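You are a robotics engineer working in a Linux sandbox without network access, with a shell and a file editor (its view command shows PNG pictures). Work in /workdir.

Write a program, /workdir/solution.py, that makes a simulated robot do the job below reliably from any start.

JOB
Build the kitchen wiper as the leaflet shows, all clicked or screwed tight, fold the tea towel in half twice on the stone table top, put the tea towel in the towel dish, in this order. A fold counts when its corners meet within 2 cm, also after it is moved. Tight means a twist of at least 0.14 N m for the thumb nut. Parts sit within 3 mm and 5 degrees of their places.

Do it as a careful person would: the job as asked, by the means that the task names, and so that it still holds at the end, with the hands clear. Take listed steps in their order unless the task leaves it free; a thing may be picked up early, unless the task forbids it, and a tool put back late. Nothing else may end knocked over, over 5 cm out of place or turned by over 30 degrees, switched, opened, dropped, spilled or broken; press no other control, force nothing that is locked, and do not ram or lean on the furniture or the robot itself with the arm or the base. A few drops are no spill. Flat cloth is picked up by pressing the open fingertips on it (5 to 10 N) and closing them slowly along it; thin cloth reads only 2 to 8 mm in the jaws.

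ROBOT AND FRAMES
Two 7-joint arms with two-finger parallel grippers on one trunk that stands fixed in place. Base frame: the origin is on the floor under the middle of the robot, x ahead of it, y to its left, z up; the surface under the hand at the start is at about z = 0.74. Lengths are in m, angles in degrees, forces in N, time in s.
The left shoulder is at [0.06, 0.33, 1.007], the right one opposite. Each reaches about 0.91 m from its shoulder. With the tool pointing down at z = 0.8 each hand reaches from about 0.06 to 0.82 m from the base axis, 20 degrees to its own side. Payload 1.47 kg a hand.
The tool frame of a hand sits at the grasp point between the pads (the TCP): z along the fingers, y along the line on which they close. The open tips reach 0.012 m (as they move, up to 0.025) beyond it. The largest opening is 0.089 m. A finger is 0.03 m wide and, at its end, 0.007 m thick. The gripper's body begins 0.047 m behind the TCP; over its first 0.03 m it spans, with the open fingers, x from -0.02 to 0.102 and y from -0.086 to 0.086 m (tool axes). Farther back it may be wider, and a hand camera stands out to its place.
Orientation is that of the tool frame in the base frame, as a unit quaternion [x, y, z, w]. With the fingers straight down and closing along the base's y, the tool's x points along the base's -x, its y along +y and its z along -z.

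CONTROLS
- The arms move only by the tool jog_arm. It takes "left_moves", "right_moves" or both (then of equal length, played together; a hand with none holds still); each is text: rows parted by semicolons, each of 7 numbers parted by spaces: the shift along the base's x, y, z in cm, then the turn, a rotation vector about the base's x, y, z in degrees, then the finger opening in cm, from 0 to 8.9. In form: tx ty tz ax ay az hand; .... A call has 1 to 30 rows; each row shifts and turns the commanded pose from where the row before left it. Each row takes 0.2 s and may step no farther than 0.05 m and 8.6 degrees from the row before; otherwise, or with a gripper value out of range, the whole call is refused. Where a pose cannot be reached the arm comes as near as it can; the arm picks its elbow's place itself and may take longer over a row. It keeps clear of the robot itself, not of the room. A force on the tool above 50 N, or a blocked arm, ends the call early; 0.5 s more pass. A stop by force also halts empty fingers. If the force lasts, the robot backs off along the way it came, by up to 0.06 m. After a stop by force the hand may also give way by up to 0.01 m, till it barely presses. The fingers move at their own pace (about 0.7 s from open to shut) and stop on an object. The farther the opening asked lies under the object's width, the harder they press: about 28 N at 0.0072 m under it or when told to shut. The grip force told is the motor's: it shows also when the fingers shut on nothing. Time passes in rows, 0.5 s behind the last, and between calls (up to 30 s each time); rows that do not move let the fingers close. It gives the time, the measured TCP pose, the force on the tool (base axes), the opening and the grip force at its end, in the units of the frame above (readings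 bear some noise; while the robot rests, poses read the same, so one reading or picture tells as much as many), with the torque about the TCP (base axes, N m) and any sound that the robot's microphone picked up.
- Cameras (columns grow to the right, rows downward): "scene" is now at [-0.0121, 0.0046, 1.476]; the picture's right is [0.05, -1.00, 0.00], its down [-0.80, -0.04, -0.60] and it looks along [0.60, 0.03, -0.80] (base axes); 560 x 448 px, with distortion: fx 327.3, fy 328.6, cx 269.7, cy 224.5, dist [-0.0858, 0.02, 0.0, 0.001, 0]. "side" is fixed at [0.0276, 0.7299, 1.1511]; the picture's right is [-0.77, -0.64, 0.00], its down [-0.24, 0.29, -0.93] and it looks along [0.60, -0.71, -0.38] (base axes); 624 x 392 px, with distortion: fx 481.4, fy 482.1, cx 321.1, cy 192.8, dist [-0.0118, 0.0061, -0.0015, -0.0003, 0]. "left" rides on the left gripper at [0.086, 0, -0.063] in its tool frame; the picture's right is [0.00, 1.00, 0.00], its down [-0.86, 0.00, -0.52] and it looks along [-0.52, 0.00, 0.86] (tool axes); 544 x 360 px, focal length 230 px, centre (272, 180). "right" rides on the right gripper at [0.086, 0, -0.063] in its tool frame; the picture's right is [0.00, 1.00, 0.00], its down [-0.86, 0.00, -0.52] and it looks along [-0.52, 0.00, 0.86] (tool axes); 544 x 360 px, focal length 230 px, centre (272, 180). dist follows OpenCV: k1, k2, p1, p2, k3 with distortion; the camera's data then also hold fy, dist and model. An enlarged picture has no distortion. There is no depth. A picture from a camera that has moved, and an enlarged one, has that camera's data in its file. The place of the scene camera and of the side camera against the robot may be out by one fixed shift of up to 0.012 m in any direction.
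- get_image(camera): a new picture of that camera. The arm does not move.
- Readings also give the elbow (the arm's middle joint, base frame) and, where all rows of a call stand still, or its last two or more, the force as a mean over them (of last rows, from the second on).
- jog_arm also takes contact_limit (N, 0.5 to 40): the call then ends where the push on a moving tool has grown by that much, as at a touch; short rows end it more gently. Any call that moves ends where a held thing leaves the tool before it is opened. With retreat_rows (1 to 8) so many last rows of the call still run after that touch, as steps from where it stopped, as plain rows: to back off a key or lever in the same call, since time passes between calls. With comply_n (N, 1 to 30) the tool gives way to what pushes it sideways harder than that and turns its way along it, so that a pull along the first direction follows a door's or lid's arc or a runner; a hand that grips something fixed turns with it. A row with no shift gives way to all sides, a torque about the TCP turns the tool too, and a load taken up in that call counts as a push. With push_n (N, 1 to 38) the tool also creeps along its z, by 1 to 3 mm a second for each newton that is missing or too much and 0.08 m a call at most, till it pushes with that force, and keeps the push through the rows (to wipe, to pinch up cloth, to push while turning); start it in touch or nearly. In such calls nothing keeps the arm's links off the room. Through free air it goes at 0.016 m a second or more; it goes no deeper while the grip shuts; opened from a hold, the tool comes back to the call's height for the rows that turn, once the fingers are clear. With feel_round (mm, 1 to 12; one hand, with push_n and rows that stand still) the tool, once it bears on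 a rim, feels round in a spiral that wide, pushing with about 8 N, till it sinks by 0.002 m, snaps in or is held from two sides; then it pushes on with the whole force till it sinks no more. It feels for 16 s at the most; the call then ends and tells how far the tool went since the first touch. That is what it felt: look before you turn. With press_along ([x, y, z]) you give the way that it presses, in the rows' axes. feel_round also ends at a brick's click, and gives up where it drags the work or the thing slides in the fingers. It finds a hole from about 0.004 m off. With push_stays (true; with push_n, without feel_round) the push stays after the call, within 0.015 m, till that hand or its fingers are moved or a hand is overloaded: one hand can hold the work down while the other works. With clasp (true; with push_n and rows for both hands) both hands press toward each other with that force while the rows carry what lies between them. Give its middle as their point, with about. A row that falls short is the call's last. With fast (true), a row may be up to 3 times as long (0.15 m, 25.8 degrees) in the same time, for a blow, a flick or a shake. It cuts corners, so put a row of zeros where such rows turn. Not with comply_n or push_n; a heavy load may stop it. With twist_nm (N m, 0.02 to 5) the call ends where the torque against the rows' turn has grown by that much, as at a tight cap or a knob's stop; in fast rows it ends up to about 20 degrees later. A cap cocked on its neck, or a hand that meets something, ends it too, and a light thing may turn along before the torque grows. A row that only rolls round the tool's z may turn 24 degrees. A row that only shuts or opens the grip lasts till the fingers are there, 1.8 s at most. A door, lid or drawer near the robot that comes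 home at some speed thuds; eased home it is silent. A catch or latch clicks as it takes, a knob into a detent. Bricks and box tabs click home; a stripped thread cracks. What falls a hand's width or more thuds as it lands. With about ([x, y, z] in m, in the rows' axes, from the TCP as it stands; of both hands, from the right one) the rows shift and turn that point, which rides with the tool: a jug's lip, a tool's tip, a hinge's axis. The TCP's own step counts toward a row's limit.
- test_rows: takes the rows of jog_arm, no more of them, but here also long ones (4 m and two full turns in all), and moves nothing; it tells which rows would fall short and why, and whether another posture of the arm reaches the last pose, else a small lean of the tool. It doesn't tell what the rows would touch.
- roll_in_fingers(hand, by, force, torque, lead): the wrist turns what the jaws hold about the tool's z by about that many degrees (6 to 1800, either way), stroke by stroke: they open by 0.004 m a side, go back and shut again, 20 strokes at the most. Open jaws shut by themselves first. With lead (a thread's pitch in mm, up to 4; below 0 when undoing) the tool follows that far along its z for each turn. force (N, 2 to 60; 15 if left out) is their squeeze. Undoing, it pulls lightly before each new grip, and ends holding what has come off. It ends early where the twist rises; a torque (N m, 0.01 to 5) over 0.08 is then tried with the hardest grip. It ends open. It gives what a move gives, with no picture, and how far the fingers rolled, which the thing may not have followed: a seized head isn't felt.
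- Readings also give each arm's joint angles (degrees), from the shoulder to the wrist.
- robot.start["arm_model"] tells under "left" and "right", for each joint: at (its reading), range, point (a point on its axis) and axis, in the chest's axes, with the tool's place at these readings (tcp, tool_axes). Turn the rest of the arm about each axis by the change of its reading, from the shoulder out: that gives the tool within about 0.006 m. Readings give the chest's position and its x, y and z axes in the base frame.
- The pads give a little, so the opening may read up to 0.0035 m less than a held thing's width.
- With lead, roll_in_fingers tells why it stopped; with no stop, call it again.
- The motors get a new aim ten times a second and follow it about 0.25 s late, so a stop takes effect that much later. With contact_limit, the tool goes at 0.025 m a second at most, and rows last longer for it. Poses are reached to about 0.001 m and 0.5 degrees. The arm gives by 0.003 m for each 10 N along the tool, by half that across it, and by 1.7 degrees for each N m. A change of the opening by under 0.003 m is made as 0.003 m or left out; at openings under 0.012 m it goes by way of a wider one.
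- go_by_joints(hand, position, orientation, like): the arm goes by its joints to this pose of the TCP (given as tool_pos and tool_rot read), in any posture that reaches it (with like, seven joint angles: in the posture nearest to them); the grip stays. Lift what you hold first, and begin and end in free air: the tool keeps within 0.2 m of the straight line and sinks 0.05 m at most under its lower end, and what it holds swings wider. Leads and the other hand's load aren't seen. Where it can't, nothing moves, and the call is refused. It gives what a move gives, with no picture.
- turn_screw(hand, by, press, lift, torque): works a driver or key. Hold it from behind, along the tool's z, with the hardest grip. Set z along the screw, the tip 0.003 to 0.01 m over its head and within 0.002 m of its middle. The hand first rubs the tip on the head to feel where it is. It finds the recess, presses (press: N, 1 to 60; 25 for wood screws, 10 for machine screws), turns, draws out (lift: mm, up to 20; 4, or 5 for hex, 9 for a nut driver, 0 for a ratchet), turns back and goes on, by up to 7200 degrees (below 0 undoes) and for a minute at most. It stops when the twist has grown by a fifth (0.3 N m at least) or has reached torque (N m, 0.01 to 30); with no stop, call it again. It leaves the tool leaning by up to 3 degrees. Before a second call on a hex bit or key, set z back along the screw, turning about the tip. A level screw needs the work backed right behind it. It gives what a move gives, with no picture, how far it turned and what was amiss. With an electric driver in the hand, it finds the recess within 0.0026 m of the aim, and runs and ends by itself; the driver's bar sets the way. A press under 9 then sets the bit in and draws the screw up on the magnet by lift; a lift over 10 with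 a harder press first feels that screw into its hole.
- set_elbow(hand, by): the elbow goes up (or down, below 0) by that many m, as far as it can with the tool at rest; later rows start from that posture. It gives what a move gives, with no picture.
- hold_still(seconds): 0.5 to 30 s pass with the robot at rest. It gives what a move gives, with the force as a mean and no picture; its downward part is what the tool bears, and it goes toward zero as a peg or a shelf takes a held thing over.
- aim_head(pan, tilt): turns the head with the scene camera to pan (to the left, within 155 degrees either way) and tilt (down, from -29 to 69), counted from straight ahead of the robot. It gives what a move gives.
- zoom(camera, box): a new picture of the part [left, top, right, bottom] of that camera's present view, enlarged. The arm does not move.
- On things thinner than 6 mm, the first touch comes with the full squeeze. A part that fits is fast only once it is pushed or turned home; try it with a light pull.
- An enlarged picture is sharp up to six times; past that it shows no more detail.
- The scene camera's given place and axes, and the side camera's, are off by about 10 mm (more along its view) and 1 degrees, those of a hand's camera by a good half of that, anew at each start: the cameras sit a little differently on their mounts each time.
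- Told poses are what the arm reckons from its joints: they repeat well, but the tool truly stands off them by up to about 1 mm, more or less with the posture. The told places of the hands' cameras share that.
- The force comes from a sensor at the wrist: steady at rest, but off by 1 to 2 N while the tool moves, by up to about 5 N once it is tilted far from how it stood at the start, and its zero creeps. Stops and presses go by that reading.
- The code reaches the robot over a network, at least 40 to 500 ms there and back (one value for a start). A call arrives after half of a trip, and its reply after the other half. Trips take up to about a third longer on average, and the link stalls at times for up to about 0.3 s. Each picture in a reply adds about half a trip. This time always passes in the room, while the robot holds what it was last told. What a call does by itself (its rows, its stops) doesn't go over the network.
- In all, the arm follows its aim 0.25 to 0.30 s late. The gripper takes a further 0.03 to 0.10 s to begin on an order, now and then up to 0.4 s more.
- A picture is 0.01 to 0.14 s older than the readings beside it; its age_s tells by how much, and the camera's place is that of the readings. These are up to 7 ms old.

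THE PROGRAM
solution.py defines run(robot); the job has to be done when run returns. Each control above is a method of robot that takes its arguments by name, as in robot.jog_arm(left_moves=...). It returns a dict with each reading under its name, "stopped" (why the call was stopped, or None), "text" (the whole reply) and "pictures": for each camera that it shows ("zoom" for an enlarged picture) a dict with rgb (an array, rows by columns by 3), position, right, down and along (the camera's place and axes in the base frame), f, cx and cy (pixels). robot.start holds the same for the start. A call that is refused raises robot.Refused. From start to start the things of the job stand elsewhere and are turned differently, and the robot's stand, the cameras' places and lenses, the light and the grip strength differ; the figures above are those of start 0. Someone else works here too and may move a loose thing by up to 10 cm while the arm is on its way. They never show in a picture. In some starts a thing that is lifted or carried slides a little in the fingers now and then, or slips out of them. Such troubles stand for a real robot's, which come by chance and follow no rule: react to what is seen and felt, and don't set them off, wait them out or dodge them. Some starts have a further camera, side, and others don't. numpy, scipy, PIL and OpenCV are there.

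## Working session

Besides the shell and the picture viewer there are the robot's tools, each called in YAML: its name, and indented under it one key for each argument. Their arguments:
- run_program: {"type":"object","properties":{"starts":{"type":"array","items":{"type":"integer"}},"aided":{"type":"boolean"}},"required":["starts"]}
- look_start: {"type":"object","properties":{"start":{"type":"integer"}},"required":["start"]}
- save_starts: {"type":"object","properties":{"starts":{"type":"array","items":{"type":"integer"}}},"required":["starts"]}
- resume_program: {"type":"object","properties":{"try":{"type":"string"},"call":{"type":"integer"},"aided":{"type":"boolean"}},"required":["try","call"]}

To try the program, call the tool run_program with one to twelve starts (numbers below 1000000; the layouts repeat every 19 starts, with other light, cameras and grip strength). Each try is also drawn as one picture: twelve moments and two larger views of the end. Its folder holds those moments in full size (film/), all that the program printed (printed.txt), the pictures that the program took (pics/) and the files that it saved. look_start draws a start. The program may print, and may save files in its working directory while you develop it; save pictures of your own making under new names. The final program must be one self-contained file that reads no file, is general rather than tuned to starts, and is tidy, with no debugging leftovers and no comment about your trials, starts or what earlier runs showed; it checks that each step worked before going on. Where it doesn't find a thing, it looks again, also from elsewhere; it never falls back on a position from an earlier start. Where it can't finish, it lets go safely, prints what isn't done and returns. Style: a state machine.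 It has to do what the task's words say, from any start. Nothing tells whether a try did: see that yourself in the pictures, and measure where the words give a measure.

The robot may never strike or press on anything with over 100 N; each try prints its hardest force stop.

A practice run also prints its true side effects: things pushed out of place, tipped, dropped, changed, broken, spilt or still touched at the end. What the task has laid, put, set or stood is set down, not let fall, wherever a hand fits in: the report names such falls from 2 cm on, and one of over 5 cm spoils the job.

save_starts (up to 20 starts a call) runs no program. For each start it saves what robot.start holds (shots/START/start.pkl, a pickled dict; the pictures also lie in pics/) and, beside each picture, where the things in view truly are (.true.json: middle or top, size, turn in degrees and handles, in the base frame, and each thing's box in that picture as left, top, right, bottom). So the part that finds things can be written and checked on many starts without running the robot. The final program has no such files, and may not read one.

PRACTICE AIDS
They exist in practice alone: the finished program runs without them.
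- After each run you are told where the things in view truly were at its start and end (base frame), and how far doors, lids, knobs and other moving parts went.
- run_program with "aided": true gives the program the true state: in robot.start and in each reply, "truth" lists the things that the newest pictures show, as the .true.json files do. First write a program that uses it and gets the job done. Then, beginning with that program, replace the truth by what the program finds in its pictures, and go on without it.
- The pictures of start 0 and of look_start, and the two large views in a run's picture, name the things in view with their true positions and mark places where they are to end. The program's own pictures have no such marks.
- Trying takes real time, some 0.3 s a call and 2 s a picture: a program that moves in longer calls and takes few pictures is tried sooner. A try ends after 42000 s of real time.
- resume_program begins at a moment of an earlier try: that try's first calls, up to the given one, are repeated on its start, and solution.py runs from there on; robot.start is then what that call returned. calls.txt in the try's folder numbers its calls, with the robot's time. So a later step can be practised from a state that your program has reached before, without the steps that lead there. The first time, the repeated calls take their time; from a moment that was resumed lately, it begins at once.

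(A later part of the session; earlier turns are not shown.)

```bash
cd /workdir/dev; cat p72_fold.py
```

```text
# ---------------------------------------------------------------- folding the tea towel

CORNER_INSET = 0.02
SHORT_INSET, LONG_INSET = 28, 18  # mm from a corner to a pinch, along the edge
RIDGE_OPENING, RIDGE_PITCH, RIDGE_HEIGHT, RIDGE_INSETS = 0.05, 12, 0.007, (0.014, 0.011, 0.017)
SCOOP_OPENING, SCOOP_BITE, TAIL = 0.04, 0.026, 0.157
DISH_FLOOR, DISH_WALL, OVERHANG, CELL = 0.004, 0.017, 0.085, 0.005
MAX_TOWS, MAX_STROKES, MAX_RIDGES, MAX_SCOOPS = 8, 12, 5, 4
RANKS = np.array([0, 1, 3, 6, 10, 16, 25, 40, 60, 90])  # of the places for a lay, those that are checked in full


def cells(points):
    """Where points lie in the map of the table."""
    return tuple(np.moveaxis(np.clip((points[..., :2] + (0, 1)) / CELL, 0, (259, 399)).astype(int), -1, 0))


def lays_from(holds, sides=(-90,), **style):
    """Lays in all directions; `sides` are their courses, counted from the line between the hands."""
    return [Lay(hold, np.zeros(3), hold.line + turn + side, hold.line + turn, **style)
            for hold in holds for turn in np.arange(-180, 180, 15) - wrap(hold.line, 15) for side in sides]


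class Folder:
    """Knows how the towel is spread, folded and put away."""

    def __init__(self, hands):
        self.hands, self.bench, self.body = hands, hands.bench, hands.body
        self.fingers = ClothHands(hands)
        self.arm = hands.body.right
        self.place = self.free = None
        self.folds, self.crease = 0, None
        self.tugs = self.tows = self.brushings = self.ridges = self.scoops = self.spreadings = 0
        self.strokes, self.is_tucked = [], False
        self.towed_line, self.lay_open = None, 0.0
        self.chance = np.random.default_rng(0)

    @property
    def cloth(self):
        return self.fingers.cloth

    def views_of(self, place):
        """Pictures of a place from two sides, each taken from as near as the right hand gets."""
        lookouts = []
        for offset in (-0.12, 0.06):
            over = at_height(place, 1.06) + offset * heading(90)
            beyond = max(0.0, distance(over, self.arm.shoulder) - 0.6)
            azimuth = self.arm.azimuth(over)
            lean = lean_towards(azimuth, min(30.0, beyond / 0.006))
            lookouts.append(tool_frame(over - beyond * heading(azimuth), max(90.0, azimuth + 50), lean))
        return self.hands.tour(self.arm, lookouts)

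    def cloth_in(self, views, place):
        """The towel as the views show it round a place, or None."""
        bench = self.bench
        low, high = np.maximum(place[:2] - 0.4, (bench.front - 0.1, -1)), place[:2] + 0.4
        top = CLOTH_Z + 2 * MM * self.folds
        plan = functools.reduce(Plan.take_in, [Plan(view, low, high, top, MM, bench.blinds) for view in views])
        dark = plan.under(bench.dish.frame.world(1.3 * DISH_SOLID))
        dark[:max(0, round((bench.front - low[0]) / MM))] = True
        patches = blobs(towel_mask(plan, dark) & plan.seen, 0.005 / MM ** 2)
        return Cloth(plan, max(patches, key=np.sum)) if patches else None

    def look(self):
        """Find the towel where it was left, or else anywhere on the table."""
        bench = self.bench
        middle = bench.front + 0.2
        places = [bench.towel.mean(axis=0) if self.place is None else self.place,
                  *(np.array([middle, y, TABLE_Z]) for y in (0.0, -0.35, 0.2))]
        for place in places:
            for _ in range(3):
                cloth = self.cloth_in(self.views_of(place), place)
                if cloth and distance(cloth.middle, place) < (0.12 if cloth.is_all_seen else 0.02):
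                    self.fingers.false_alarm &= distance(cloth.middle, place) < 0.004
                    self.fingers.cloth, self.place = cloth, cloth.middle
                    self.map_table()
                    seen(self.body, cloth)
                    return
                if cloth is None:
                    break
                place = cloth.middle
        raise Lost("the tea towel was not found")

    def find_dish(self):
        self.bench.dish = find_dish(self.views_of(self.bench.dish.middle), self.bench)

    def map_table(self):
        """Note what the hands have to keep clear of, and where there is room for cloth."""
        leaflet, free = self.bench.leaflet, np.ones((260, 400), bool)
        self.fingers.obstacles = self.bench.obstacles(towel=False)
        free[cells(np.vstack([self.fingers.obstacles, leaflet.sheet(60, 45) + 0.05 * leaflet.foot.axes[:, 0]]))] = False
        self.free = ndimage.distance_transform_edt(free) > 0.03 / CELL

    def has_room(self, points, overhang=np.inf):
        """For each row of points, whether cloth can lie on all of them."""
        x, y = points[..., 0], points[..., 1]
        return (self.free[cells(points)] & (x > self.bench.front - overhang) & (y < self.bench.left_end)).all(axis=-1)

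    def best_lay(self, kinds, width, best_course=None):
        """The cheapest way to lay the towel on a free place; `kinds` are the lays to choose from, wherever they end."""
        ends = np.stack(np.meshgrid(self.bench.front + np.arange(0.03, 0.5, 0.015), np.arange(-0.3, 0.3, 0.03),
                                    TABLE_Z + LANDING), axis=-1).reshape(-1, 3)
        lays = []
        for kind in kinds:
            prints = kind.footprint(width) - kind.end + ends[:, None]
            costs = (self.middle_cost(prints) + abs(kind.line - kind.hold.line) / 180
                     + sum(pinch.cost for pinch in kind.hold.pinches) / 3
                     + (0 if best_course is None else abs(wrap(kind.course - best_course)) / 30))
            usable = np.flatnonzero(self.has_room(prints, OVERHANG * bool(kind.outside)) & replace(kind, end=ends).may_reach())
            ranked = usable[np.argsort(costs[usable])]
            lays += [(costs[index], replace(kind, end=ends[index])) for index in ranked[RANKS[RANKS < len(ranked)]]]
        for _, lay in sorted(lays, key=lambda option: option[0]):
            stages = lay.stages(lay.hold.span)
            if (all(self.fingers.is_passable(lay.hold.way(*part)) for part in (stages[-1:], stages[:1], stages, lay.lift))
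                    and (not lay.unrolls or lay.lands_upright())
                    and all(self.fingers.can_come(arm, lay.hold.poses(stages[-1])) for arm in lay.hold.arms)):
                log("  lay", lay.end, round(lay.course), round(lay.line - lay.hold.line))
                self.place = lay.footprint(width).mean(axis=0)
                self.tugs = self.tows = self.brushings = 0
                self.strokes, self.is_tucked = [], False
                self.towed_line, self.lay_open = None, self.cloth.lies_open
                return lay
        return None

    def middle_cost(self, prints):
        """How far each footprint is from where both hands reach it well."""
        middles = prints.mean(axis=1)
        farthest = np.maximum(prints[..., 0].max(axis=1) - 0.68, 0)
        nearest = np.maximum(max(0.33, self.bench.front + 0.03) - prints[..., 0].min(axis=1), 0)
        return np.hypot(middles[:, 0] - 0.52, middles[:, 1]) / 0.15 + farthest / 0.06 + nearest / 0.04

    def pinch_places(self, edge):
        """For both ends of an edge: the nearest place on the outline with room to pinch, the pinch's tip and its ridge."""
        cloth, places = self.cloth, []
        for corner, way in zip(edge.ends, (1, -1)):
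            for inset in range(SHORT_INSET if edge.is_short else LONG_INSET, 65, 5):
                index = (corner.index + way * inset) % len(cloth.outline)
                along = fitted_line(cloth.along(index, -12 * way, 25 * way))[1] * way
                frame = Frame.level(cloth.outline[index], bearing(along))
                if cloth.plan.sample(cloth.mask, frame.world(block((-11, 0, 11), (6, 30, FLAP / MM + 24), (0,)))).all():
                    break
            places.append((index, frame.world([0, FLAP, 0]), frame.yaw))
        return list(zip(*places))

    def spread(self, edge):
        """Hang the towel from the ends of an edge and draw it flat onto the table; returns whether the hands can."""
        places, tips, ridges = self.pinch_places(edge)
        slack = 0.003 + edge.is_whole * np.clip(edge.length - edge.seen_length, 0.0, 0.025)
        span, drop = self.cloth.length_between(*places), edge.depth - FLAP - PINCH_OPENING / 2
        holds = [Hold(list(pair), bearing(tips[1] - tips[0]), span, drop, slack) for pair in self.fingers.pairs(tips, ridges)]
        kinds = lays_from(holds, outside=max(self.bench.front - 0.06, 0.195), unrolls=True)
        lay = self.best_lay([kind for kind in kinds if abs(wrap(kind.course)) < 35], edge.seen_length, 0)
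        if lay:
            self.spreadings += 1
            self.fingers.carry_out(lay)
        return bool(lay)

    def tug(self, edge):
        """Pull at one end of a whole edge that falls short, and at the other one the next time; returns whether it did."""
        if not edge.is_whole or edge.length - edge.seen_length < 0.012 or self.tugs >= 2 or self.cloth.lies_open > 0.8:
            return False
        self.tugs += 1
        corner = edge.ends[self.tugs % 2]
        start = corner.inside(0.022)
        end = start - 0.08 * (corner.backward if self.tugs % 2 else corner.onward)
        log("  tug", start, end)
        return self.has_room(self.cloth.outline + end - start) and self.fingers.slide((start, end), thickness=0.03)

    @property
    def overhangs(self):
        return self.cloth.outline[:, 0].min() < self.bench.front + 0.003

    def tow_strokes(self):
        """Ways to draw the towel by a point near its border: start, end, and the turn by which it swings in behind."""
        cloth, strokes = self.cloth, []
        points = [*cloth.outline[::70], *(bend.pos for bend in cloth.bends)]
        for point, angle, length in itertools.product(points, range(-90, 91, 18), (0.06, 0.1, 0.15, 0.21, 0.28)):
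            start = point + 0.035 * unit(cloth.middle - point)
            lever = distance(start, cloth.middle)
            fading = math.exp(-length * lever / (lever ** 2 + 0.15 * cloth.area))
            turn = angle - 2 * math.degrees(math.atan(fading * math.tan(math.radians(angle / 2))))
            strokes.append((start, start + length * heading(bearing(start - cloth.middle) + angle), turn))
        return strokes

    def tow_troubles(self, tows, overhang):
        """What each tow costs by itself. A tow is its start and its end, and the two places and the outline after it."""
        strokes, places, outlines = np.split(tows, (2, 4), axis=1)
        reaches = np.array([np.hypot(*(strokes - arm.shoulder).T[:2]) for arm in self.body.arms])
        possible = (abs(reaches - 0.5) < 0.27).all(axis=1).any(axis=0) & self.has_room(strokes, -0.005) & self.has_room(outlines)
        nearest = np.minimum(outlines[..., 0].min(axis=1) + overhang, places[..., 0].min(axis=1))
        return (0.02 + 0.15 * np.linalg.norm(strokes[:, 1] - strokes[:, 0], axis=1)
                + 3 * np.maximum(self.bench.front + 0.025 - nearest, 0) + ~possible)

    def strains(self, places, to_spread):
        """How far each pair of places is from where the hands pinch them with ease."""
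        left, right = (np.maximum(abs(np.hypot(*(places - arm.shoulder).T[:2]) - 0.5) - 0.17, 0) for arm in self.body.arms)
        strains = right[0] + left[1] if to_spread else np.minimum(right[0] + left[1], left[0] + right[1])
        skews = abs(wrap(np.degrees(np.arctan2(*(places[:, 1] - places[:, 0]).T[:2])), 360 if to_spread else 180))
        return 2 * strains + 0.3 * abs(places[..., 1].mean(axis=1)) + np.maximum(skews - 30, 0) / 300

    def tow(self, places, to_spread=False):
        """Draw the towel to where the hands, side by side, can pinch two places on it; returns whether it did.

        To be spread it needs the first place on the right, and it may hang a little over the table's edge.
        Each stroke is judged together with the best one that could follow it. Few are spent on a towel that lies well.
        """
        if self.tows >= MAX_TOWS:
            return False
        cloth, strokes = self.cloth, self.tow_strokes()
        outline = np.vstack([cloth.outline[::40], *(bend.pos for bend in cloth.bends)])
        hanging = outline[:, 0] < self.bench.front + 0.003
        outline[hanging, 0] -= min(OVERHANG, (TOWEL_WIDTH * TOWEL_LENGTH - cloth.area) / (0.04 * hanging.sum() + 0.01))
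        overhang = OVERHANG * (to_spread and cloth.lies_open > 0.75)
        moves = [Frame.level(end, turn) @ Frame.level(-start) for start, end, turn in strokes]
        tows = np.array([[start, end, *move.world(np.vstack([places, outline]))] for (start, end, _), move in zip(strokes, moves)])
        troubles, rests = self.tow_troubles(tows, overhang), self.strains(tows[:, 2:4], to_spread)
        strain, = self.strains(np.array([places]), to_spread)
        for index in np.flatnonzero(troubles < 0.5):
            later = moves[index].world(tows[::2])
            sequels = self.tow_troubles(later, overhang) + self.strains(later[:, 2:4], to_spread)
            rests[index] = min(rests[index], 0.03 + sequels.min())
        for index in np.argsort(troubles + rests)[:400]:
            if self.fingers.slide(strokes[index], thickness=0.012 if cloth.lies_open > 0.8 else 0.04):
                log("  tow", *strokes[index], round(troubles[index], 3), round(rests[index], 3))
                self.tows += 1 if strain > 0.04 or self.overhangs else MAX_TOWS / 2
                self.place = moves[index].world(cloth.middle)
                self.towed_line = bearing(tows[index, 3] - tows[index, 2]) if to_spread else None
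                return True
        return False

    def lifting_places(self):
        """Where to lift the towel, best first: a point, the pinch's ridge, and how far the cloth hangs down from there."""
        cloth, chance = self.cloth, self.chance
        depths = ndimage.distance_transform_edt(cloth.mask)
        for bend in sorted(cloth.bends, key=lambda bend: 0.6 * chance.random() - bend.merit):
            if cloth.plan.sample(depths, [bend.inside(FLAP)])[0] > 20:
                yield bend.inside(FLAP), bearing(bend.onward if bend.way == 1 else bend.backward), 0.39
        for point in chance.permutation(cloth.plan.points(depths > min(45, 0.8 * depths.max())))[:12]:
            yield point, chance.uniform(0, 180), 0.3

    def lift_out(self):
        """Lift the towel with one hand so that its folds fall out, and lay it down across the free table."""
        fingers, self.folds = self.fingers, 0
        fingers.obstacles = fingers.obstacles[~self.over_dish(fingers.obstacles, -DISH_WALL)]
        for point, ridge, drop in self.lifting_places():
            holds = [Hold([pinch], ridge, 0.0, drop) for arm in self.body.arms
                     for pinch in fingers.pinches(arm, point, ridge, z=CLOTH_Z + DISH_FLOOR)]
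            outwards = 90 * np.sign(wrap(bearing(point - self.cloth.middle) - ridge))
            lay = self.best_lay(lays_from(holds, (outwards,), unrolls=True), 0.18)
            if lay:
                log("  lifted", point, drop)
                return fingers.carry_out(lay)
        raise Setback("no hand can get at the tea towel")

    def appeal(self, edge):
        """An edge's merit: more if the towel was towed for it, and less at the far side if spreading from there was in vain.

        The longer the spreading takes, the more is left to chance.
        """
        merit = edge.merit * (1 + self.chance.random() * max(0, self.spreadings - 2) / 8)
        if self.towed_line is not None:
            return merit * (2.0 if abs(wrap(edge.line - self.towed_line)) < 30 else 1.0)
        return merit * (0.4 if abs(wrap(edge.line - 90)) < 35 and abs(self.cloth.lies_open - self.lay_open) < 0.03 else 1.0)

    def open_up(self):
        """Do the most promising thing to get the crumpled towel open."""
        merits = {edge: self.appeal(edge) for edge in self.cloth.edges}
        edges = sorted(merits, key=merits.get, reverse=True)
        log("  edges", [(round(float(edge.merit), 2), edge.is_short, round(float(edge.seen_length), 3)) for edge in edges])
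        good = [edge for edge in edges if merits[edge] > 0.9 * merits[edges[0]]]
        if not (edges and (self.tug(edges[0]) or any(map(self.spread, good)) or self.tow(self.pinch_places(edges[0])[1], True)
                           or any(map(self.spread, edges[len(good):30])))):
            self.lift_out()

    def brush_corner(self):
        """Brush out a corner whose tip is turned in; returns whether a hand can."""
        ears = self.cloth.dog_ears
        tip, inwards = ears[self.brushings % len(ears)]
        self.brushings += 1
        log("  brushed", tip)
        return self.fingers.brush(tip + 0.055 * inwards, tip + 0.006 * inwards)

    def slack_lines(self, corners):
        """The edges and diagonals of the spread towel that fall short, worst first, and by how much."""
        lines = [(index, (index + 1) % 4, *((TOWEL_WIDTH, 0.003) if corner.way == 1 else (TOWEL_LENGTH, 0.005)))
                 for index, corner in enumerate(corners)]
        lines += [(index, index + 2, math.hypot(TOWEL_WIDTH, TOWEL_LENGTH), 0.009) for index in (0, 1)]
        slacks = [((first, second), length - distance(corners[first].pos, corners[second].pos), allowed)
                  for first, second, length, allowed in lines]
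        log("  slack", [round(1000 * slack, 1) for _, slack, _ in slacks], [round(float(corner.merit), 2) for corner in corners])
        lenience = 1 + min(len(self.strokes), 4) / 3
        slacks.sort(key=lambda line: line[2] - line[1])
        return {ends: slack for ends, slack, allowed in slacks if slack > lenience * allowed}

    def tauten(self, corners, line, slacks):
        """Slide two corners apart until the cloth between them is taut; the one that lies farther in goes farther."""
        blames = np.array([0.004 + sum(slack for other, slack in slacks.items() if end in other and other != line) for end in line])
        strokes = []
        for (corner, other), share in zip(itertools.permutations([corners[end] for end in line]), blames / blames.sum()):
            start = corner.inside(CORNER_INSET)
            strokes.append((start, start + (share * slacks[line] + 0.003) * unit(corner.pos - other.pos)))
        return self.fingers.slide(*strokes)

    def smooth(self):
        """Tauten the slackest line of the spread towel; returns whether it has one that the hands get at."""
        corners = self.cloth.rectangle()
        slacks = self.slack_lines(corners)
        for line, slack in slacks.items():
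            if self.tauten(corners, line, slacks):
                log("  tautened", line)
                self.strokes.append((line, slack))
                return True
        return False

    def can_be_smoothed(self):
        """Whether strokes may get the towel flat. A line that stays short when it is pulled has a corner turned in."""
        may_be_open = self.overhangs and self.towed_line is None and not self.tugs
        if self.cloth.lies_open < (0.65 if self.strokes or may_be_open else 0.8) or len(self.strokes) >= MAX_STROKES:
            return False
        corners = self.cloth.rectangle()
        slacks = self.slack_lines(corners)
        self.is_tucked |= any(slacks.get(line, 0.0) > max(before - 0.005, 0.012) for line, before in self.strokes[-1:])
        return not self.is_tucked and (may_be_open or all(corner.merit for corner in corners))

    def lies_flat(self):
        corners = self.cloth.rectangle()
        return all(corner.merit for corner in corners) and max(self.slack_lines(corners).values(), default=0.0) < 0.01

    def crease_places(self, inset):
        """The places on the spread towel's long middle line at this distance from its short edges, and the line's bearings."""
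        corners = self.cloth.rectangle()
        chords = [(first.pos, second.pos) for first, second in zip(corners, corners[1:] + corners[:1]) if first.way == 1]
        return ([(first + second) / 2 + inset * left_of(unit(second - first)) for first, second in chords],
                [bearing(second - first) + 90 for first, second in chords])

    def fold_lengthwise(self):
        """Lift the towel by its long middle line and lay it down doubled; returns whether the hands can."""
        for inset in (0.024, 0.045):
            tips, ridges = self.crease_places(inset)
            holds = [Hold(list(pair), bearing(tips[1] - tips[0]), TOWEL_LENGTH - 2 * inset, (TOWEL_WIDTH - PINCH_OPENING) / 2)
                     for pair in self.fingers.pairs(tips, ridges)]
            lay = self.best_lay(lays_from(holds, (-90, 90), tilt=45), TOWEL_LENGTH, 180)
            if lay:
                self.fingers.carry_out(lay)
                self.folds, self.crease, self.ridges = 1, lay.course, 0
                return True
        return False

    def excess(self):
        """How much wider than a neatly folded towel the outline is; infinite if it has another shape."""
        box = self.cloth.box(self.crease)
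        sides = np.linalg.norm(np.roll(box, -1, axis=0) - box, axis=1)
        log("  size", sides * 1000)
        widths, lengths = (sides[1::2], sides[::2]) if self.folds == 1 else (sides[::2], sides[1::2])
        if np.all(abs(lengths - TOWEL_LENGTH / self.folds + 0.006) < 0.018 * self.folds) and widths.min() > 0.11:
            return widths.max() - TOWEL_WIDTH / 2
        return np.inf

    def over_dish(self, points, margin=0.0):
        """For each point, whether it lies within the dish's rim or within a margin round it."""
        return inside_convex(DISH_SOLID[hull_order(DISH_SOLID[:, :2]), :2], self.bench.dish.frame.local(points)[:, :2], margin)

    @property
    def share_in_dish(self):
        return self.over_dish(self.cloth.outline).mean()

    def best_haul(self, grips, goals, height):
        """The best way to haul the towel to the first goal that allows it; a goal is an end and a course."""
        for (end, course), tilt in itertools.product(goals, HANG_TILTS):
            hauls = [Haul(Hold([pinch], pinch.yaw, 0.0, TAIL), self.bench.front - 0.04, end, course, line, height, tilt)
                     for pinch in grips for line in course + np.arange(-450, 631, 180) if abs(line - pinch.yaw) < 200]
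            hauls = [haul for haul in hauls if self.fingers.is_passable(haul.way)]
            if hauls:
                haul = min(hauls, key=lambda haul: haul.cost)
                log("  haul", end, round(course), round(haul.hold.line), round(haul.line), round(haul.cost), "tilt", tilt)
                return haul
        self.folds = 0
        raise Setback("the hand cannot draw the towel over the table's edge")

    def haul_onto_table(self, grips):
        obstacles = self.bench.obstacles(sheet=False, towel=False)
        ends = np.array([(self.bench.front + 0.21, y, TABLE_Z + TUFT_HEIGHT) for y in (-0.1, -0.05, -0.15, 0, -0.2, 0.05, 0.1)])
        taken = intrudes(obstacles, ends, 0, [block((-220, 40), (-95, 95), (0,))])
        return self.best_haul(grips, [(end, 0.0) for end in ends[~taken]], 0.035)

    def haul(self, haul):
        self.place = haul.end - 0.07 * heading(haul.course)
        self.fingers.hang_and_haul(haul)
        self.fingers.release()
        self.folds, self.crease = 2, haul.course

    def check_ridge(self, thickest):
        """Both layers have to be between the fingers; any other ridge is smoothed out again."""
        if not 0.003 < self.arm.width < thickest:
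            self.fingers.unpinch([self.arm], RIDGE_OPENING)
            raise Lost("the fingers did not catch both layers of the towel evenly")

    def fold_crosswise(self):
        """Gather a ridge across the doubled towel, lift the towel by it and haul it onto the table."""
        fingers = self.fingers
        _, _, first, second = self.cloth.box(self.crease)
        middle, inwards = (first + second) / 2, left_of(unit(first - second))
        crease = self.cloth.border(middle - 0.06 * inwards, -inwards)
        inset = RIDGE_INSETS[self.ridges % len(RIDGE_INSETS)]
        pinches = {pinch.yaw: pinch for pinch in
                   fingers.pinches(self.arm, crease + inset * inwards, bearing(inwards), (RIDGE_PITCH,), RIDGE_OPENING)}
        tip = at_height((crease + middle) / 2, TABLE_Z + RIDGE_HEIGHT)
        haul = self.haul_onto_table([replace(pinch, tip=tip, pitch=0.0) for pinch in pinches.values()])
        pinch, (grip,) = pinches[haul.hold.line], haul.hold.pinches
        fingers.hover(self.arm, pinch.pose, pinch.opening, alone=True)
        self.ridges += 1
        fingers.gather(pinch, 10)
        self.check_ridge(0.012)
        self.arm.stay(opening=RIDGE_OPENING)
        self.arm.move(self.arm.aim.raised(0.03))
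        fingers.grip_ridge(grip)
        self.check_ridge(0.008)
        shot(self.body, "gripped")
        self.scoops = 0
        self.haul(haul)

    def stow(self):
        """Scoop the twice folded towel up by its last crease, and haul it from the table's edge over the rim into the dish."""
        box, dish = self.cloth.box(self.crease + 180), self.bench.dish.frame
        first, second = (box[end] + (TOWEL_LENGTH / 2 - SCOOP_BITE) * unit(box[3 - end] - box[end]) for end in (0, 1))
        tip, ridge = (first + second) / 2, bearing(second - first)
        grips = self.fingers.pinches(self.arm, tip, ridge, opening=SCOOP_OPENING, z=TABLE_Z + 0.006)
        courses = np.clip(wrap(dish.yaw, 180) / 2, -15, 15) + np.array([0, 6, -6, 12, -12])
        goals = [(dish.pos + 0.07 * heading(course) + (TUFT_HEIGHT + DISH_FLOOR) * UP, course) for course in courses]
        self.fingers.obstacles = self.bench.obstacles(self.bench.dish, towel=False)
        haul = self.best_haul(grips, goals, 0.07)
        self.scoops += 1
        self.fingers.scoop(haul.hold.pinches[0], ridge + 90)
        gaps(self.body, "scooped", haul)
        self.haul(haul)
```

```bash
cd /workdir/dev; cat p9_job.py; cat xj.py; cat xdev.py
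```

```text
# ---------------------------------------------------------------- the state machine

State = enum.Enum("State", """SURVEY PLAN SHIFT_PART LAY_PART_DOWN MOVE_WORK TAKE_PART FIT_PART PRESS_PART SCREW_PART
                           CHECK_PART NEXT_STEP SET_WIPER_ASIDE FIND_DISH LOOK_AT_TOWEL SPREAD_TOWEL SMOOTH_TOWEL
                           BRUSH_CORNER TOW_TOWEL FOLD_LENGTHWISE FOLD_CROSSWISE STOW_TOWEL LIFT_TOWEL_OUT
                           RECOVER INSPECT RIGHT_FALLEN_PART FIND_ON_WORK DONE GIVE_UP""")
MAX_SETBACKS, MAX_PLANS, MAX_TOWEL_LOOKS = 8, 30, 110
MAX_EXCESS = 0.0105  # of the twice folded towel's width, up to which its corners meet within 2 cm


class Job:
    """Each state is the method of its name; it returns the next state or raises a Setback."""

    def __init__(self, robot):
        self.body, self.bench = Body(robot), Bench()
        self.hands = Hands(self.body, self.bench)
        self.surveyor, self.builder = Surveyor(self.hands), Builder(self.hands)
        self.folder = Folder(self.hands)
        self.state = State.SURVEY
        self.surveyed = self.wiper_is_aside = False
        self.part = None
        self.doubtful = []
        self.setbacks = self.plans = self.towel_looks = 0

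    def run(self):
        while self.state not in (State.DONE, State.GIVE_UP):
            try:
                self.state = getattr(self, self.state.name.lower())()
            except Setback as setback:
                print(f"Setback in {self.state.name}: {setback}.")
                self.setbacks += 1
                self.state = State.RECOVER if self.setbacks <= MAX_SETBACKS else State.GIVE_UP
        if self.state is State.GIVE_UP:
            self.give_up()
        else:
            print("The wiper is built, and the folded tea towel lies in its dish.")

    def survey(self):
        self.surveyor.first_look()
        self.surveyed = True
        return State.PLAN

    def plan(self):
        """Choose what to do next for the current step of the leaflet."""
        builder = self.builder
        if builder.step == len(SEATS):
            return State.SET_WIPER_ASIDE
        self.plans += 1
        if self.plans > MAX_PLANS:
            return State.GIVE_UP
        if builder.site is None:
            builder.choose_site()
        part, state = self.next_move()
        self.part = builder.first_to_move(part)
        if not self.part.lies_flat:
            return State.RIGHT_FALLEN_PART
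        return state if self.part is part else State.SHIFT_PART

    def next_move(self):
        """The thing that has to be moved next, and the state that moves it."""
        builder = self.builder
        fallen = [thing for thing in self.bench.things if not thing.lies_flat]
        if fallen:
            return max(fallen, key=lambda thing: thing.middle[2]), State.RIGHT_FALLEN_PART
        on_site, wanted = builder.work_is_on_site(), builder.next_part()
        for part in builder.in_the_way(builder.site):
            if not (part is wanted and (on_site or part.kind is HANDLE)):
                return part, State.SHIFT_PART
        return (wanted, State.TAKE_PART) if on_site else (self.bench.work, State.MOVE_WORK)

    def shift_part(self):
        self.hands.pick(self.part, self.builder.fetching_grasp)
        return State.LAY_PART_DOWN

    def lay_part_down(self):
        self.hands.put_down(self.builder.free_spot(self.hands.load))
        if self.part is self.bench.work:
            self.builder.site = None
        return State.PLAN

    def move_work(self):
        self.builder.move_work()
        return State.PLAN

    def take_part(self):
        self.hands.pick(self.part, self.builder.best_grasp)
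        return State.FIT_PART if self.hands.load.fits else State.LAY_PART_DOWN

    def fit_part(self):
        builder, arm = self.builder, self.builder.arm
        if not any(builder.insert(builder.bring()) for _ in range(3)):
            raise Setback(f"the {self.part.kind.name} does not go on")
        self.bench.parts.remove(self.part)
        if self.part.kind is NUT:
            return State.SCREW_PART
        self.hands.let_go(builder.seat.opening * MM)
        arm.back_off(0.03)
        return State.PRESS_PART if self.part.kind in SNAP_KINDS else State.CHECK_PART

    def press_part(self):
        if not self.builder.press_home():
            raise Setback(f"the {self.builder.seat.kind.name} did not snap in")
        return State.NEXT_STEP

    def screw_part(self):
        builder = self.builder
        builder.screw_down()
        builder.arm.back_off(0.025)
        excess = builder.feel_top()
        builder.arm.back_off(0.03)
        if abs(excess) > 2 * MM:
            raise Setback("the thumb nut is stuck above its place")
        return State.NEXT_STEP

    def check_part(self):
        if not self.builder.sits_on_work():
            raise Lost(f"the {self.builder.seat.kind.name} is not in its place")
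        return State.NEXT_STEP

    def next_step(self):
        self.setbacks = self.plans = self.hands.viewpoint = 0
        self.builder.advance()
        return State.PLAN

    def set_wiper_aside(self):
        self.builder.set_aside()
        self.wiper_is_aside = True
        return State.FIND_DISH

    def find_dish(self):
        self.folder.find_dish()
        return State.LOOK_AT_TOWEL

    def look_at_towel(self):
        """Choose what to do next from how the towel lies."""
        folder = self.folder
        folder.look()
        self.towel_looks += 1
        self.setbacks = self.hands.viewpoint = 0
        excess = folder.excess() if folder.folds else np.inf
        if folder.folds == 2 and folder.share_in_dish == 1 and excess < MAX_EXCESS:
            return State.DONE
        if self.towel_looks > MAX_TOWEL_LOOKS:
            return State.GIVE_UP
        if folder.folds == 2 and folder.share_in_dish < 0.3 and excess < MAX_EXCESS and folder.scoops < MAX_SCOOPS:
            return State.STOW_TOWEL
        if folder.folds == 2 or folder.share_in_dish >= 0.3:
            return State.LIFT_TOWEL_OUT
        if folder.folds == 1 and excess < 0.005 and folder.ridges < MAX_RIDGES:
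            return State.FOLD_CROSSWISE
        folder.folds = 0
        if folder.brushings < 2 * len(folder.cloth.dog_ears):
            return State.BRUSH_CORNER
        return State.SMOOTH_TOWEL if folder.can_be_smoothed() else State.SPREAD_TOWEL

    def lift_towel_out(self):
        self.folder.lift_out()
        return State.FIND_DISH

    def spread_towel(self):
        self.folder.open_up()
        return State.LOOK_AT_TOWEL

    def brush_corner(self):
        return State.LOOK_AT_TOWEL if self.folder.brush_corner() else State.TOW_TOWEL

    def smooth_towel(self):
        folder = self.folder
        if (folder.overhangs and folder.tow(folder.crease_places(0.024)[0])) or folder.smooth():
            return State.LOOK_AT_TOWEL
        return State.FOLD_LENGTHWISE if folder.lies_flat() else State.TOW_TOWEL

    def fold_lengthwise(self):
        return State.LOOK_AT_TOWEL if self.folder.fold_lengthwise() else State.TOW_TOWEL

    def tow_towel(self):
        folder = self.folder
        return State.LOOK_AT_TOWEL if folder.tow(folder.crease_places(0.024)[0]) else State.SPREAD_TOWEL

    def fold_crosswise(self):
        self.folder.fold_crosswise()
        return State.FIND_DISH

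    def stow_towel(self):
        self.folder.stow()
        return State.FIND_DISH

    def recover(self):
        """Empty the hands safely and look at everything again, from elsewhere if that has not helped before."""
        self.empty_hands()
        self.hands.viewpoint = max(0, self.setbacks - self.surveyed) % 4
        if not self.surveyed:
            return State.SURVEY
        if self.wiper_is_aside:
            return State.FIND_DISH
        self.doubtful = self.surveyor.look_again(self.builder.step)
        self.builder.site = None
        return State.INSPECT

    def inspect(self):
        """Look closely at each thing that may have fallen."""
        for part in self.doubtful:
            self.surveyor.inspect(part, self.builder.step)
        unaccounted_for = self.builder.part_is_unaccounted_for()
        return State.FIND_ON_WORK if unaccounted_for and all(thing.lies_flat for thing in self.bench.things) else State.PLAN

    def right_fallen_part(self):
        """Lay a thing flat that has fallen over, or onto others that it may hide."""
        self.shift_part()
        self.lay_part_down()
        return State.RECOVER

    def empty_hands(self):
        hands = self.hands
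        try:
            if self.wiper_is_aside:
                self.folder.fingers.put_down()
            elif hands.load and grips(hands.load.arm, hands.load.part.kind):
                hands.load.tipping = 0.0
                hands.put_down(hands.load.part.frame)
        finally:
            hands.load = None
            for arm in self.body.arms:
                hands.get_clear(arm)

    def give_up(self):
        """Let go safely, and tell what is not done."""
        try:
            self.empty_hands()
        except Setback as setback:
            print(f"Setback while letting go: {setback}.")
        undone = [f"fitting the {seat.kind.name}" for seat in SEATS[self.builder.step:]]
        undone += ["the first fold", "the second fold"][self.folder.folds:]
        print("Not done:", ", ".join([*undone, "putting the tea towel in its dish."]))

    def find_on_work(self):
        """A part that is no longer on the table may already sit on the work."""
        builder, kind = self.builder, self.builder.seat.kind
        builder.go_to_seat()
        if not builder.sits_on_work():
            raise Lost(f"a {kind.name} is missing")
        self.body.sounds.clear()
        return State.SCREW_PART if kind is NUT else State.PRESS_PART if kind in SNAP_KINDS else State.NEXT_STEP


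def run(robot):
    Job(robot).run()
import traceback
SHOT=[0]; T0=[]
def corners(b):
    t=truth(b,'tea towel')
    return (np.array(t[0]['own_corners']),t[0]) if t else (None,None)
def shot(b,tag):
    if not SHOTS: return
    SHOT[0]+=1; cam='side' if 'side' in b.robot.start['pictures'] and SHOTS=='side' else 'scene'
    v=View(b.call('get_image',camera=cam)['pictures'][cam]); c,t=corners(b)
    if c is not None: log('CORNERS',tag,((c-[0,0,0.74])*1000).round().astype(int).tolist(),'tip',(tip_of(b.right.pose)*1000-[0,0,740]).round(),b.right.width)
    p=np.mean([a.pose.pos for a in b.arms if a.holds_something] or [b.right.pose.pos],axis=0)
    if c is not None: p=(p+c.mean(axis=0))/2
    u=v.project(p); w=min(0.25*v.focal/v.camera.local(p)[2],v.size[1]/1.6-1); h=w*.8
    u=np.clip(u,[w,h],v.size-[w,h]); pic=b.call('zoom',camera=cam,box=[round(u[0]-w),round(u[1]-h),round(u[0]+w),round(u[1]+h)])['pictures']['zoom']
    cv2.imwrite('s%02d_%s.png'%(SHOT[0],tag),cv2.resize(np.asarray(pic['rgb'])[...,2::-1],(480,384),interpolation=cv2.INTER_AREA))
def gaps(b,tag,haul):
    if 'truth' not in b.robot.start: return
    b.call('get_image',camera='scene'); c,t=corners(b); tip=tip_of(b.right.pose); d=truth(b,'towel dish')
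    if c is None: return
    D=max(np.linalg.norm(p-q) for p in c for q in c)
    log('LAY',tag,'max %.0f'%(D*1000),'ahead',((c-tip)@heading(haul.course)*1000).round(),'side',((c-tip)@heading(haul.course+90)*1000).round(),'z',((c[:,2]-0.74)*1000).round(),b.right.width,d and d[0].get('top',d[0].get('centre'))[:2])
def seen(b,cl):
    try: _seen(b,cl)
    except Exception: log(traceback.format_exc())
def _seen(b,cl):
    SHOT[0]+=1; pl=cl.plan; im=np.clip(pl.raw*200,0,255).astype(np.uint8); im[~pl.seen]=0
    for q in pl.pixels(cl.outline[::2]).round().astype(int): im[q[1],q[0]]=(255,255,0)
    P=lambda p:tuple(pl.pixels(p).round().astype(int).tolist())
    for k in cl.corners:
        cv2.line(im,P(k.pos),P(k.pos+0.02*k.onward),(255,0,0),1); cv2.line(im,P(k.pos),P(k.pos+0.02*k.backward),(0,0,255),1)
    c,t=corners(b); txt='%.2f '%cl.lies_open
    if t:
        for i,q in enumerate(c): cv2.circle(im,P(q),2,[(255,0,0),(0,255,255),(0,0,255),(255,0,255)][i],-1)
        D=lambda i,j:round(1000*np.linalg.norm(c[i]-c[j])); d=[D(0,1),D(2,3),D(1,2),D(0,3),D(0,2),D(1,3)]
        log('RESULT seen',cl.middle[:2].round(3),'open %.2f/%.2f'%(cl.lies_open,t['lies_open']),'merits',[(round(float(k.merit),2),round(1000*distance(k.pos,cl.outline[cl.nearest(k.pos)]),1)) for k in cl.corners],'edges',len(cl.edges),'true',d,'top',round(t['top_z']*1000-740)); txt+=str(d)
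    else: log('RESULT seen',cl.middle[:2].round(3),'open %.2f/0'%cl.lies_open,'merits',[round(float(k.merit),2) for k in cl.corners])
    np.savez_compressed('s%02d_plan.npz'%SHOT[0],raw=np.clip(pl.raw*160,0,255).astype(np.uint8),colour=np.clip(pl.colour*160,0,255).astype(np.uint8),seen=pl.seen,mask=cl.mask,low=pl.low,z=pl.z,true=c if t else 0)
    for k in cl.bends: cv2.circle(im,P(k.pos),4,(255,128,0),1)
    m=np.array(P(cl.middle)); h=240; im=np.pad(im,((h,h),(h,h),(0,0)))[m[1]+20:m[1]+2*h-20,m[0]:m[0]+2*h]
    im=np.ascontiguousarray(im[::-1,::-1]); cv2.putText(im,txt,(4,434),0,0.5,(255,0,0),1); cv2.imwrite('s%02d_seen.png'%SHOT[0],im[...,::-1])
def _wrap(name):
    f=getattr(Job,name)
    def g(self):
        if name in CKS and hasattr(self.body,'count'):
            keep=self.folder.fingers.cloth; self.folder.fingers.cloth=None; save(self,self.body,name); self.folder.fingers.cloth=keep
        if name=='find_dish': T0.append(self.body.readings['time_s'])
        log('STATE',name,self.builder.step,self.part.kind.name if self.part and name in('shift_part','take_part') else '')
        if name in('spread_towel','smooth_towel') and self.body.readings['time_s']>T0[0]+TMAX: print('TMAX'); return State.GIVE_UP
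        if name==STOP[0]:
            STOP[1]-=1
            if STOP[1]<0: return State.DONE
        try: r=f(self)
        except Setback as e:
            log('SETBACK',e)
            if STOP[2]: shot(self.body,'setback'); print(e); return State.DONE
            raise
        if name in('survey','recover'): report(self.body,self.bench)
        return r
    setattr(Job,name,g)
CKS=('plan','recover','look_at_towel','set_wiper_aside','find_dish')
for _s in State:
    if hasattr(Job,_s.name.lower()) and _s.name!='GIVE_UP': _wrap(_s.name.lower())
def run(robot):
    job=load(CK,robot) if CK else Job(robot)
    if CK:
        job.state=State[job.state.name]
        if not hasattr(job.bench,'left_end') or job.bench.left_end is None: job.bench.left_end=0.62
        if not isinstance(job.bench.dish,Part): job.bench.dish=Part(DISH,Frame.level(at_height(job.bench.dish.mean(axis=0),TABLE_Z)))
        if not hasattr(job,'folder'): job.folder=Folder(job.hands)
        for a,b in ((job,Job.__new__(Job)),(job.folder,Folder(job.hands))):
            for k,v in b.__dict__.items(): a.__dict__.setdefault(k,v)
        job.__dict__.setdefault('towel_looks',0); job.__dict__.setdefault('wiper_is_aside',(FIRST or job.state.name) in ('FIND_DISH','LOOK_AT_TOWEL'))
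        if FIRST: job.state=State[FIRST]
    variant(robot); job.run()
def views(b,tag):
    """pictures of the held towel from the other hand"""
    L=b.left; tip=tip_of(b.right.pose); y=yaw_and_lean(b.right.pose)[0]
    SHOT[0]+=1; pic=b.call('get_image',camera='right')['pictures']['right']
    cv2.imwrite('s%02d_%s.png'%(SHOT[0],tag),cv2.resize(np.asarray(pic['rgb'])[...,2::-1],(544,360),interpolation=cv2.INTER_AREA))


# ---- dev wrapper
import pickle, sys, io, base64, types, re, time
np.set_printoptions(precision=4,suppress=True,linewidth=200)
def truth(b,name): return [t for t in b.readings.get('truth',[]) if t['name']==name]
def extra(r):
    t=' | '.join(l for l in r['text'].split('\n') if not any(l.startswith(k) for k in('left_','right_','chest','head pan','time_s','truth')) and 'joints allow' not in l)
    return t.replace('the force on the tool changed by as much as was asked; the commanded pose now lies on the row\'s line, as far along as the tool got','TOUCH')
COUNT=[0]
LOG=open('log.txt','w')
def log(*a):
    print(*a,file=LOG); LOG.flush()
_call=Body.call
def _logged(self,control,**k):
    r=_call(self,control,**k)
    self.count=COUNT[0]=getattr(self,'count',0)+1
    if control in('zoom','get_image'):
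        log(self.count,control,k.get('camera'),k.get('box')); return r
    sides=[s for s in('left','right') if s+'_moves' in k or k.get('hand')==s]
    o={a:b for a,b in k.items() if not a.endswith('_moves') and a not in('hand','like','orientation','position')}
    for s in sides:
        a=getattr(self,s); y,l=yaw_and_lean(a.pose)
        log(self.count,'t%.1f'%r['time_s'],control[:4],s[0],k.get(s+'_moves','').count(';')+1,o or '',a.pose.pos,'y%.1f l%.1f'%(y,np.linalg.norm(l)),'F',a.force.round(1),'Tz',a.reading('torque')[2],'g',a.width,a.reading('finger_force'),'J%.0f/%.0f'%tuple(a.reading('joint angles')[0:3:2]),extra(r))
    return r
Body.call=_logged
_fit=fit_shape
def draw(view,items,name):
    if not DRAW: return
    im=np.clip(view.colour*140,0,255).astype(np.uint8); im=cv2.resize(im,None,fx=1.5,fy=1.5,interpolation=cv2.INTER_CUBIC)
    for shape,frame,*bl in items:
        for p in view.outline(shape,frame,*bl)[3]:
            cv2.circle(im,tuple(np.round(((p+0.5)*1.5-0.5)*8).astype(int).tolist()),6,(0,255,0),-1,cv2.LINE_AA,3)
    cv2.imwrite(name,im[...,::-1])
def _kinds(): return {'dish':DISH,**{'k%d'%i:k for i,k in enumerate(KINDS)},**{'w%d'%i:k for i,k in enumerate(WORK_KINDS) if i},**{'s%d'%i:k for i,k in enumerate(SEATS)}}
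def _module():
    m=types.ModuleType(__name__); m.__dict__.update(globals()); sys.modules[__name__]=m
def save(obj,body,tag=''):
    _module(); ids={id(v):k for k,v in _kinds().items()}; ids[id(body.robot)]='robot'
    class P(pickle.Pickler):
        def persistent_id(s,o): return ids.get(id(o))
    body.readings.pop('pictures',None)
    with open('ck%04d.pkl'%body.count,'wb') as f: P(f).dump(obj)
    log('CHECKPOINT',body.count,tag)
def load(path,robot):
    _module(); table={**_kinds(),'robot':robot}
    class U(pickle.Unpickler):
        def persistent_load(s,k): return table[k]
    return U(io.BytesIO(base64.b64decode(path))).load()
def report(b,bench):
    for p in bench.things:
        t=[t for t in truth(b,p.kind.name) if distance(t['centre'],p.middle)<0.04]
        log('  ',p.kind.name,p.frame.pos,round(p.frame.yaw,1),round(p.merit,2),[(x['centre'],x['yaw'],x['tilt']) for x in t])
```

```bash
cd /workdir/dev; cat p70_cloth.py
```

```text
# ---------------------------------------------------------------- seeing the tea towel

TOWEL_WIDTH, TOWEL_LENGTH = 0.253, 0.358
CLOTH_Z = TABLE_Z + MM


def left_of(direction):
    return np.cross(UP, direction)


def fitted_line(points):
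    """A point and the direction of the line along most of the points, and how far they stray from it."""
    x, y, *middle = cv2.fitLine((points[:, :2] / MM).astype(np.float32), cv2.DIST_HUBER, 0.7, 0.01, 0.01)[:, 0]
    point, direction = at_height(np.array(middle) * MM, CLOTH_Z), np.array([x, y, 0.0])
    direction *= np.sign(direction @ (points[-1] - points[0]))
    return point, direction, np.sqrt(np.mean(((points - point) @ left_of(direction)) ** 2))


def crossing(point, direction, other_point, other_direction):
    normal = left_of(other_direction)
    return point + direction * ((other_point - point) @ normal) / (direction @ normal)


@dataclass(eq=False)
class Corner:
    """A bend in the towel's outline, and the directions in which the outline goes on and back from it.

    `index` is its place on the outline. `merit` tells how much it looks like one of the cloth's own
    corners, and `way` is 1 if the short edge of such a corner follows it on the outline, else -1.
    """

    pos: np.ndarray
    onward: np.ndarray
    backward: np.ndarray
    index: int
    way: int
    merit: float = 0.0

    def inside(self, inset):
        return self.pos + inset * (self.onward + self.backward)


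@dataclass(eq=False)
class Edge:
    """A stretch of the outline that is taken for an edge of the cloth or a part of one.

    `grain` is 1 where the stripes run along it, as on a short edge, and -1 where they meet it squarely.
    """

    ends: tuple
    is_short: bool
    seen_length: float
    grain: float

    @property
    def length(self):
        return TOWEL_WIDTH if self.is_short else TOWEL_LENGTH

    @property
    def line(self):
        first, second = self.ends
        return bearing(second.pos - first.pos)

    @property
    def is_whole(self):
        first, second = self.ends
        return first.merit > 0 and second.merit > 0 and first.way != second.way

    @property
    def depth(self):
        """How far the towel hangs down from this stretch."""
        return math.hypot(TOWEL_WIDTH + TOWEL_LENGTH - self.length, max(0.0, self.length - self.seen_length))

    @property
    def merit(self):
        """It is best to hang the towel from a whole long edge, and easiest from its far side.

        Of the stretches at one real corner the short one is better: it brings out the whole long edge.
        """
        first, second = self.ends
        share, skew = self.seen_length / self.length, wrap(self.line - 90)
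        if self.is_whole:
            worth = (0.4 + math.sqrt(first.merit) + math.sqrt(second.merit)) * (1.0 if self.is_short else 1.4)
        else:
            straightness = distance(first.pos, second.pos) / self.seen_length
            worth = (0.4 + math.sqrt(max(first.merit, second.merit))) * (1.2 if self.is_short else 1.0) * straightness ** 2
        likeness = np.interp(self.grain if self.is_short else -self.grain, (0.3, 0.8), (0.45, 1.0))
        return worth * likeness * min(share, 1 / share) * (1 - (skew / 330) ** 2)


class Cloth:
    """The towel as seen from above: its outline, a point each mm and anticlockwise, and its free corners."""

    def __init__(self, plan, mask):
        self.plan, self.mask = plan, mask
        self.points = plan.points(mask)
        self.middle, self.area = self.points.mean(axis=0), len(self.points) * plan.step ** 2
        contour = cv2.findContours(mask.astype(np.uint8), cv2.RETR_EXTERNAL, cv2.CHAIN_APPROX_NONE)[0][0][:, 0]
        outline = ndimage.gaussian_filter1d(np.array([plan.point(*pixel) for pixel in contour]), 1.2, 0, mode="wrap")
        if np.cross(outline, np.roll(outline, -1, axis=0))[:, 2].sum() < 0:
            outline = outline[::-1]
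        marks = np.cumsum(np.linalg.norm(outline - np.roll(outline, 1, axis=0), axis=1))
        self.outline = np.stack([np.interp(np.arange(0, marks[-1], MM), marks, axis, period=marks[-1])
                                 for axis in outline.T], axis=1)
        self.green = plan.mask("green") & mask
        self.stripes = ndimage.binary_erosion(mask, iterations=2) & ~self.green
        self.dog_ears = self.find_dog_ears() if self.lies_open > 0.9 else []
        self.bends = self.find_bends()
        self.corners = [bend for bend in self.bends if bend.merit]
        if self.lies_open > 0.85:
            for corner in self.corners:
                corner.merit /= 1 + (np.linalg.norm(self.box(0.0) - corner.pos, axis=1).min() / 0.03) ** 2
        self.edges = self.find_edges()

    @property
    def lies_open(self):
        return self.area / (TOWEL_WIDTH * TOWEL_LENGTH)

    @property
    def is_all_seen(self):
        return self.plan.seen[ndimage.binary_dilation(self.mask, iterations=3)].all()

    def along(self, index, first, last):
        """The outline from so many mm after a place on it to so many; below 0 is before it."""
        steps = np.arange(first, last, 1 if last > first else -1)
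        return self.outline[(index + steps) % len(self.outline)]

    def length_between(self, first, last):
        count = (last - first) % len(self.outline)
        way = self.outline[np.linspace(first, first + count, count // 20 + 2).astype(int) % len(self.outline)]
        return np.linalg.norm(np.diff(way, axis=0), axis=1).sum()

    def nearest(self, point):
        """The place on the outline that is nearest to a point."""
        return np.argmin(np.linalg.norm(self.outline - point, axis=1))

    def find_bends(self):
        before, after = (np.roll(self.outline, shift, axis=0) - self.outline for shift in (18, -18))
        angles = np.degrees(np.arctan2(np.cross(after, before)[:, 2], (after * before).sum(axis=1))) % 360
        outer = (angles < 140) & (angles == ndimage.minimum_filter1d(angles, 41, mode="wrap"))
        inner = (angles > 215) & (angles == ndimage.maximum_filter1d(angles, 41, mode="wrap"))
        bends = [max((self.corner_at(index, way) for way in (1, -1)), key=lambda corner: corner.merit)
                 for index in np.flatnonzero(outer | inner)]
        return [bend if bend.merit > 0.3 and angles[bend.index] < 128
                and all(distance(bend.pos, tip) > 0.04 for tip, _ in self.dog_ears)
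                else replace(bend, pos=self.outline[bend.index], merit=0.0) for bend in bends]

    def corner_at(self, index, way):
        """A real corner is square, sharp and green, and has a stripe a little way from its short edge."""
        short_point, short, short_stray = fitted_line(self.along(index, 6 * way, 42 * way))
        long_point, long, long_stray = fitted_line(self.along(index, -6 * way, -42 * way))
        skew = abs(short @ long)
        pos = crossing(short_point, short, long_point, long) if skew < 0.8 else self.outline[index]
        grid = pos + np.arange(6, 40)[:, None, None] * MM * short + np.arange(4, 52)[:, None] * MM * long
        green = self.plan.sample(self.green, grid[:, :18]).mean()
        stripe = self.plan.sample(self.stripes, grid[:, 22:]).mean(axis=0).max()
        blunt = max(0.0, distance(pos, self.outline[self.nearest(pos)]) - 0.004)
        flaws = (skew / 0.65) ** 2 + (short_stray ** 2 + long_stray ** 2 + blunt ** 2) / 0.003 ** 2
        return Corner(pos, *(short, long)[::way], index, way, green ** 2 * stripe * math.exp(-flaws))

    def grains(self):
        """For each place on the outline, the cosine of twice its angle to the stripes beside it."""
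        shade = ndimage.gaussian_filter(self.stripes.astype(float), 1.5)
        slopes = (np.gradient(shade, axis=0) + 1j * np.gradient(shade, axis=1)) * ndimage.binary_erosion(self.mask, iterations=7)
        across = self.plan.sample(ndimage.gaussian_filter(slopes ** 2, 12), self.outline)
        along = (np.roll(self.outline, -12, axis=0) - np.roll(self.outline, 12, axis=0)) @ (1, 1j, 0)
        return -np.cos(np.angle(across) - 2 * np.angle(along))

    def find_edges(self):
        """The stretches of the outline that are about as long as an edge and pass no real corner."""
        marks = [replace(self.corner_at(index, 1), pos=self.outline[index], merit=0.0)
                 for index in range(0, len(self.outline) - 20, 40)
                 if all(distance(self.outline[index], bend.pos) > 0.03 for bend in self.bends)]
        ends, grains, edges = sorted(self.bends + marks, key=lambda end: end.index), self.grains(), []
        for start, first in enumerate(ends):
            for second in ends[start + 1:] + ends[:start]:
                is_short = first.way == 1 if first.merit > second.merit else second.way == -1 or not second.merit
                grain = np.roll(grains, -first.index)[:second.index - first.index].mean()
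                edge = Edge((first, second), is_short, self.length_between(first.index, second.index) + 0.004, grain)
                if 0.45 < edge.seen_length / edge.length < 1.08 and (edge.is_whole or distance(first.pos, second.pos) > 0.16):
                    edges.append(edge)
                if second.merit or edge.seen_length > 1.08 * TOWEL_LENGTH:
                    break
        return edges

    def rectangle(self):
        """The four corners of the spread towel; one that is turned in has no merit."""
        box, corners = self.box(0.0), []
        for back, pos, on in zip(np.roll(box, 1, axis=0), box, np.roll(box, -1, axis=0)):
            index, way = self.nearest(pos), 1 if distance(on, pos) < distance(back, pos) else -1
            is_filled = (self.outline[index] - pos) @ unit(self.middle - pos) < 0.006
            guess = Corner(pos, unit(on - pos), unit(back - pos), index, way, 0.1 * is_filled)
            found = [corner for corner in self.corners if corner.way == way and distance(corner.pos, pos) < 0.12]
            corners.append(max([guess, *found], key=lambda corner: corner.merit))
        return corners

    def find_dog_ears(self):
        """Where just the tip of a corner is missing from the spread towel: its place, and the way inwards from there."""
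        ears = []
        for index in map(self.nearest, self.box(0.0)):
            (point, onward, stray), (other_point, backward, other_stray) = (
                fitted_line(self.along(index, 20 * way, 70 * way)) for way in (1, -1))
            if abs(onward @ backward) < 0.35 and max(stray, other_stray) < 0.002:
                tip, inwards = crossing(point, onward, other_point, backward), unit(onward + backward)
                if 0.0085 < np.min((self.outline - tip) @ inwards) < 0.025:
                    ears.append((tip, inwards))
        return ears

    def border(self, point, direction):
        """Where the way from a point on the towel leaves it."""
        way = point + np.arange(0, 0.4, MM / 2)[:, None] * direction
        return way[np.argmin(self.plan.sample(self.mask, way))]

    def box(self, side):
        """The corners of the four straight lines round a folded towel, anticlockwise from the ends of one side."""
        middle, _, angle = cv2.minAreaRect((self.outline[:, :2] / MM).astype(np.float32))
        lines = []
        for turn in (-90, 0, 90, 180):
            outwards = heading(side + wrap(angle - side, 90) + turn)
            out, along = ((self.outline - at_height(middle, 0) * MM) @ axis for axis in (outwards, left_of(outwards)))
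            lines.append(fitted_line(self.outline[(out > 0) & (abs(along) < 0.75 * abs(along).max())])[:2])
        return np.array([crossing(*line, *next_line) for line, next_line in zip(lines, lines[1:] + lines[:1])])
```

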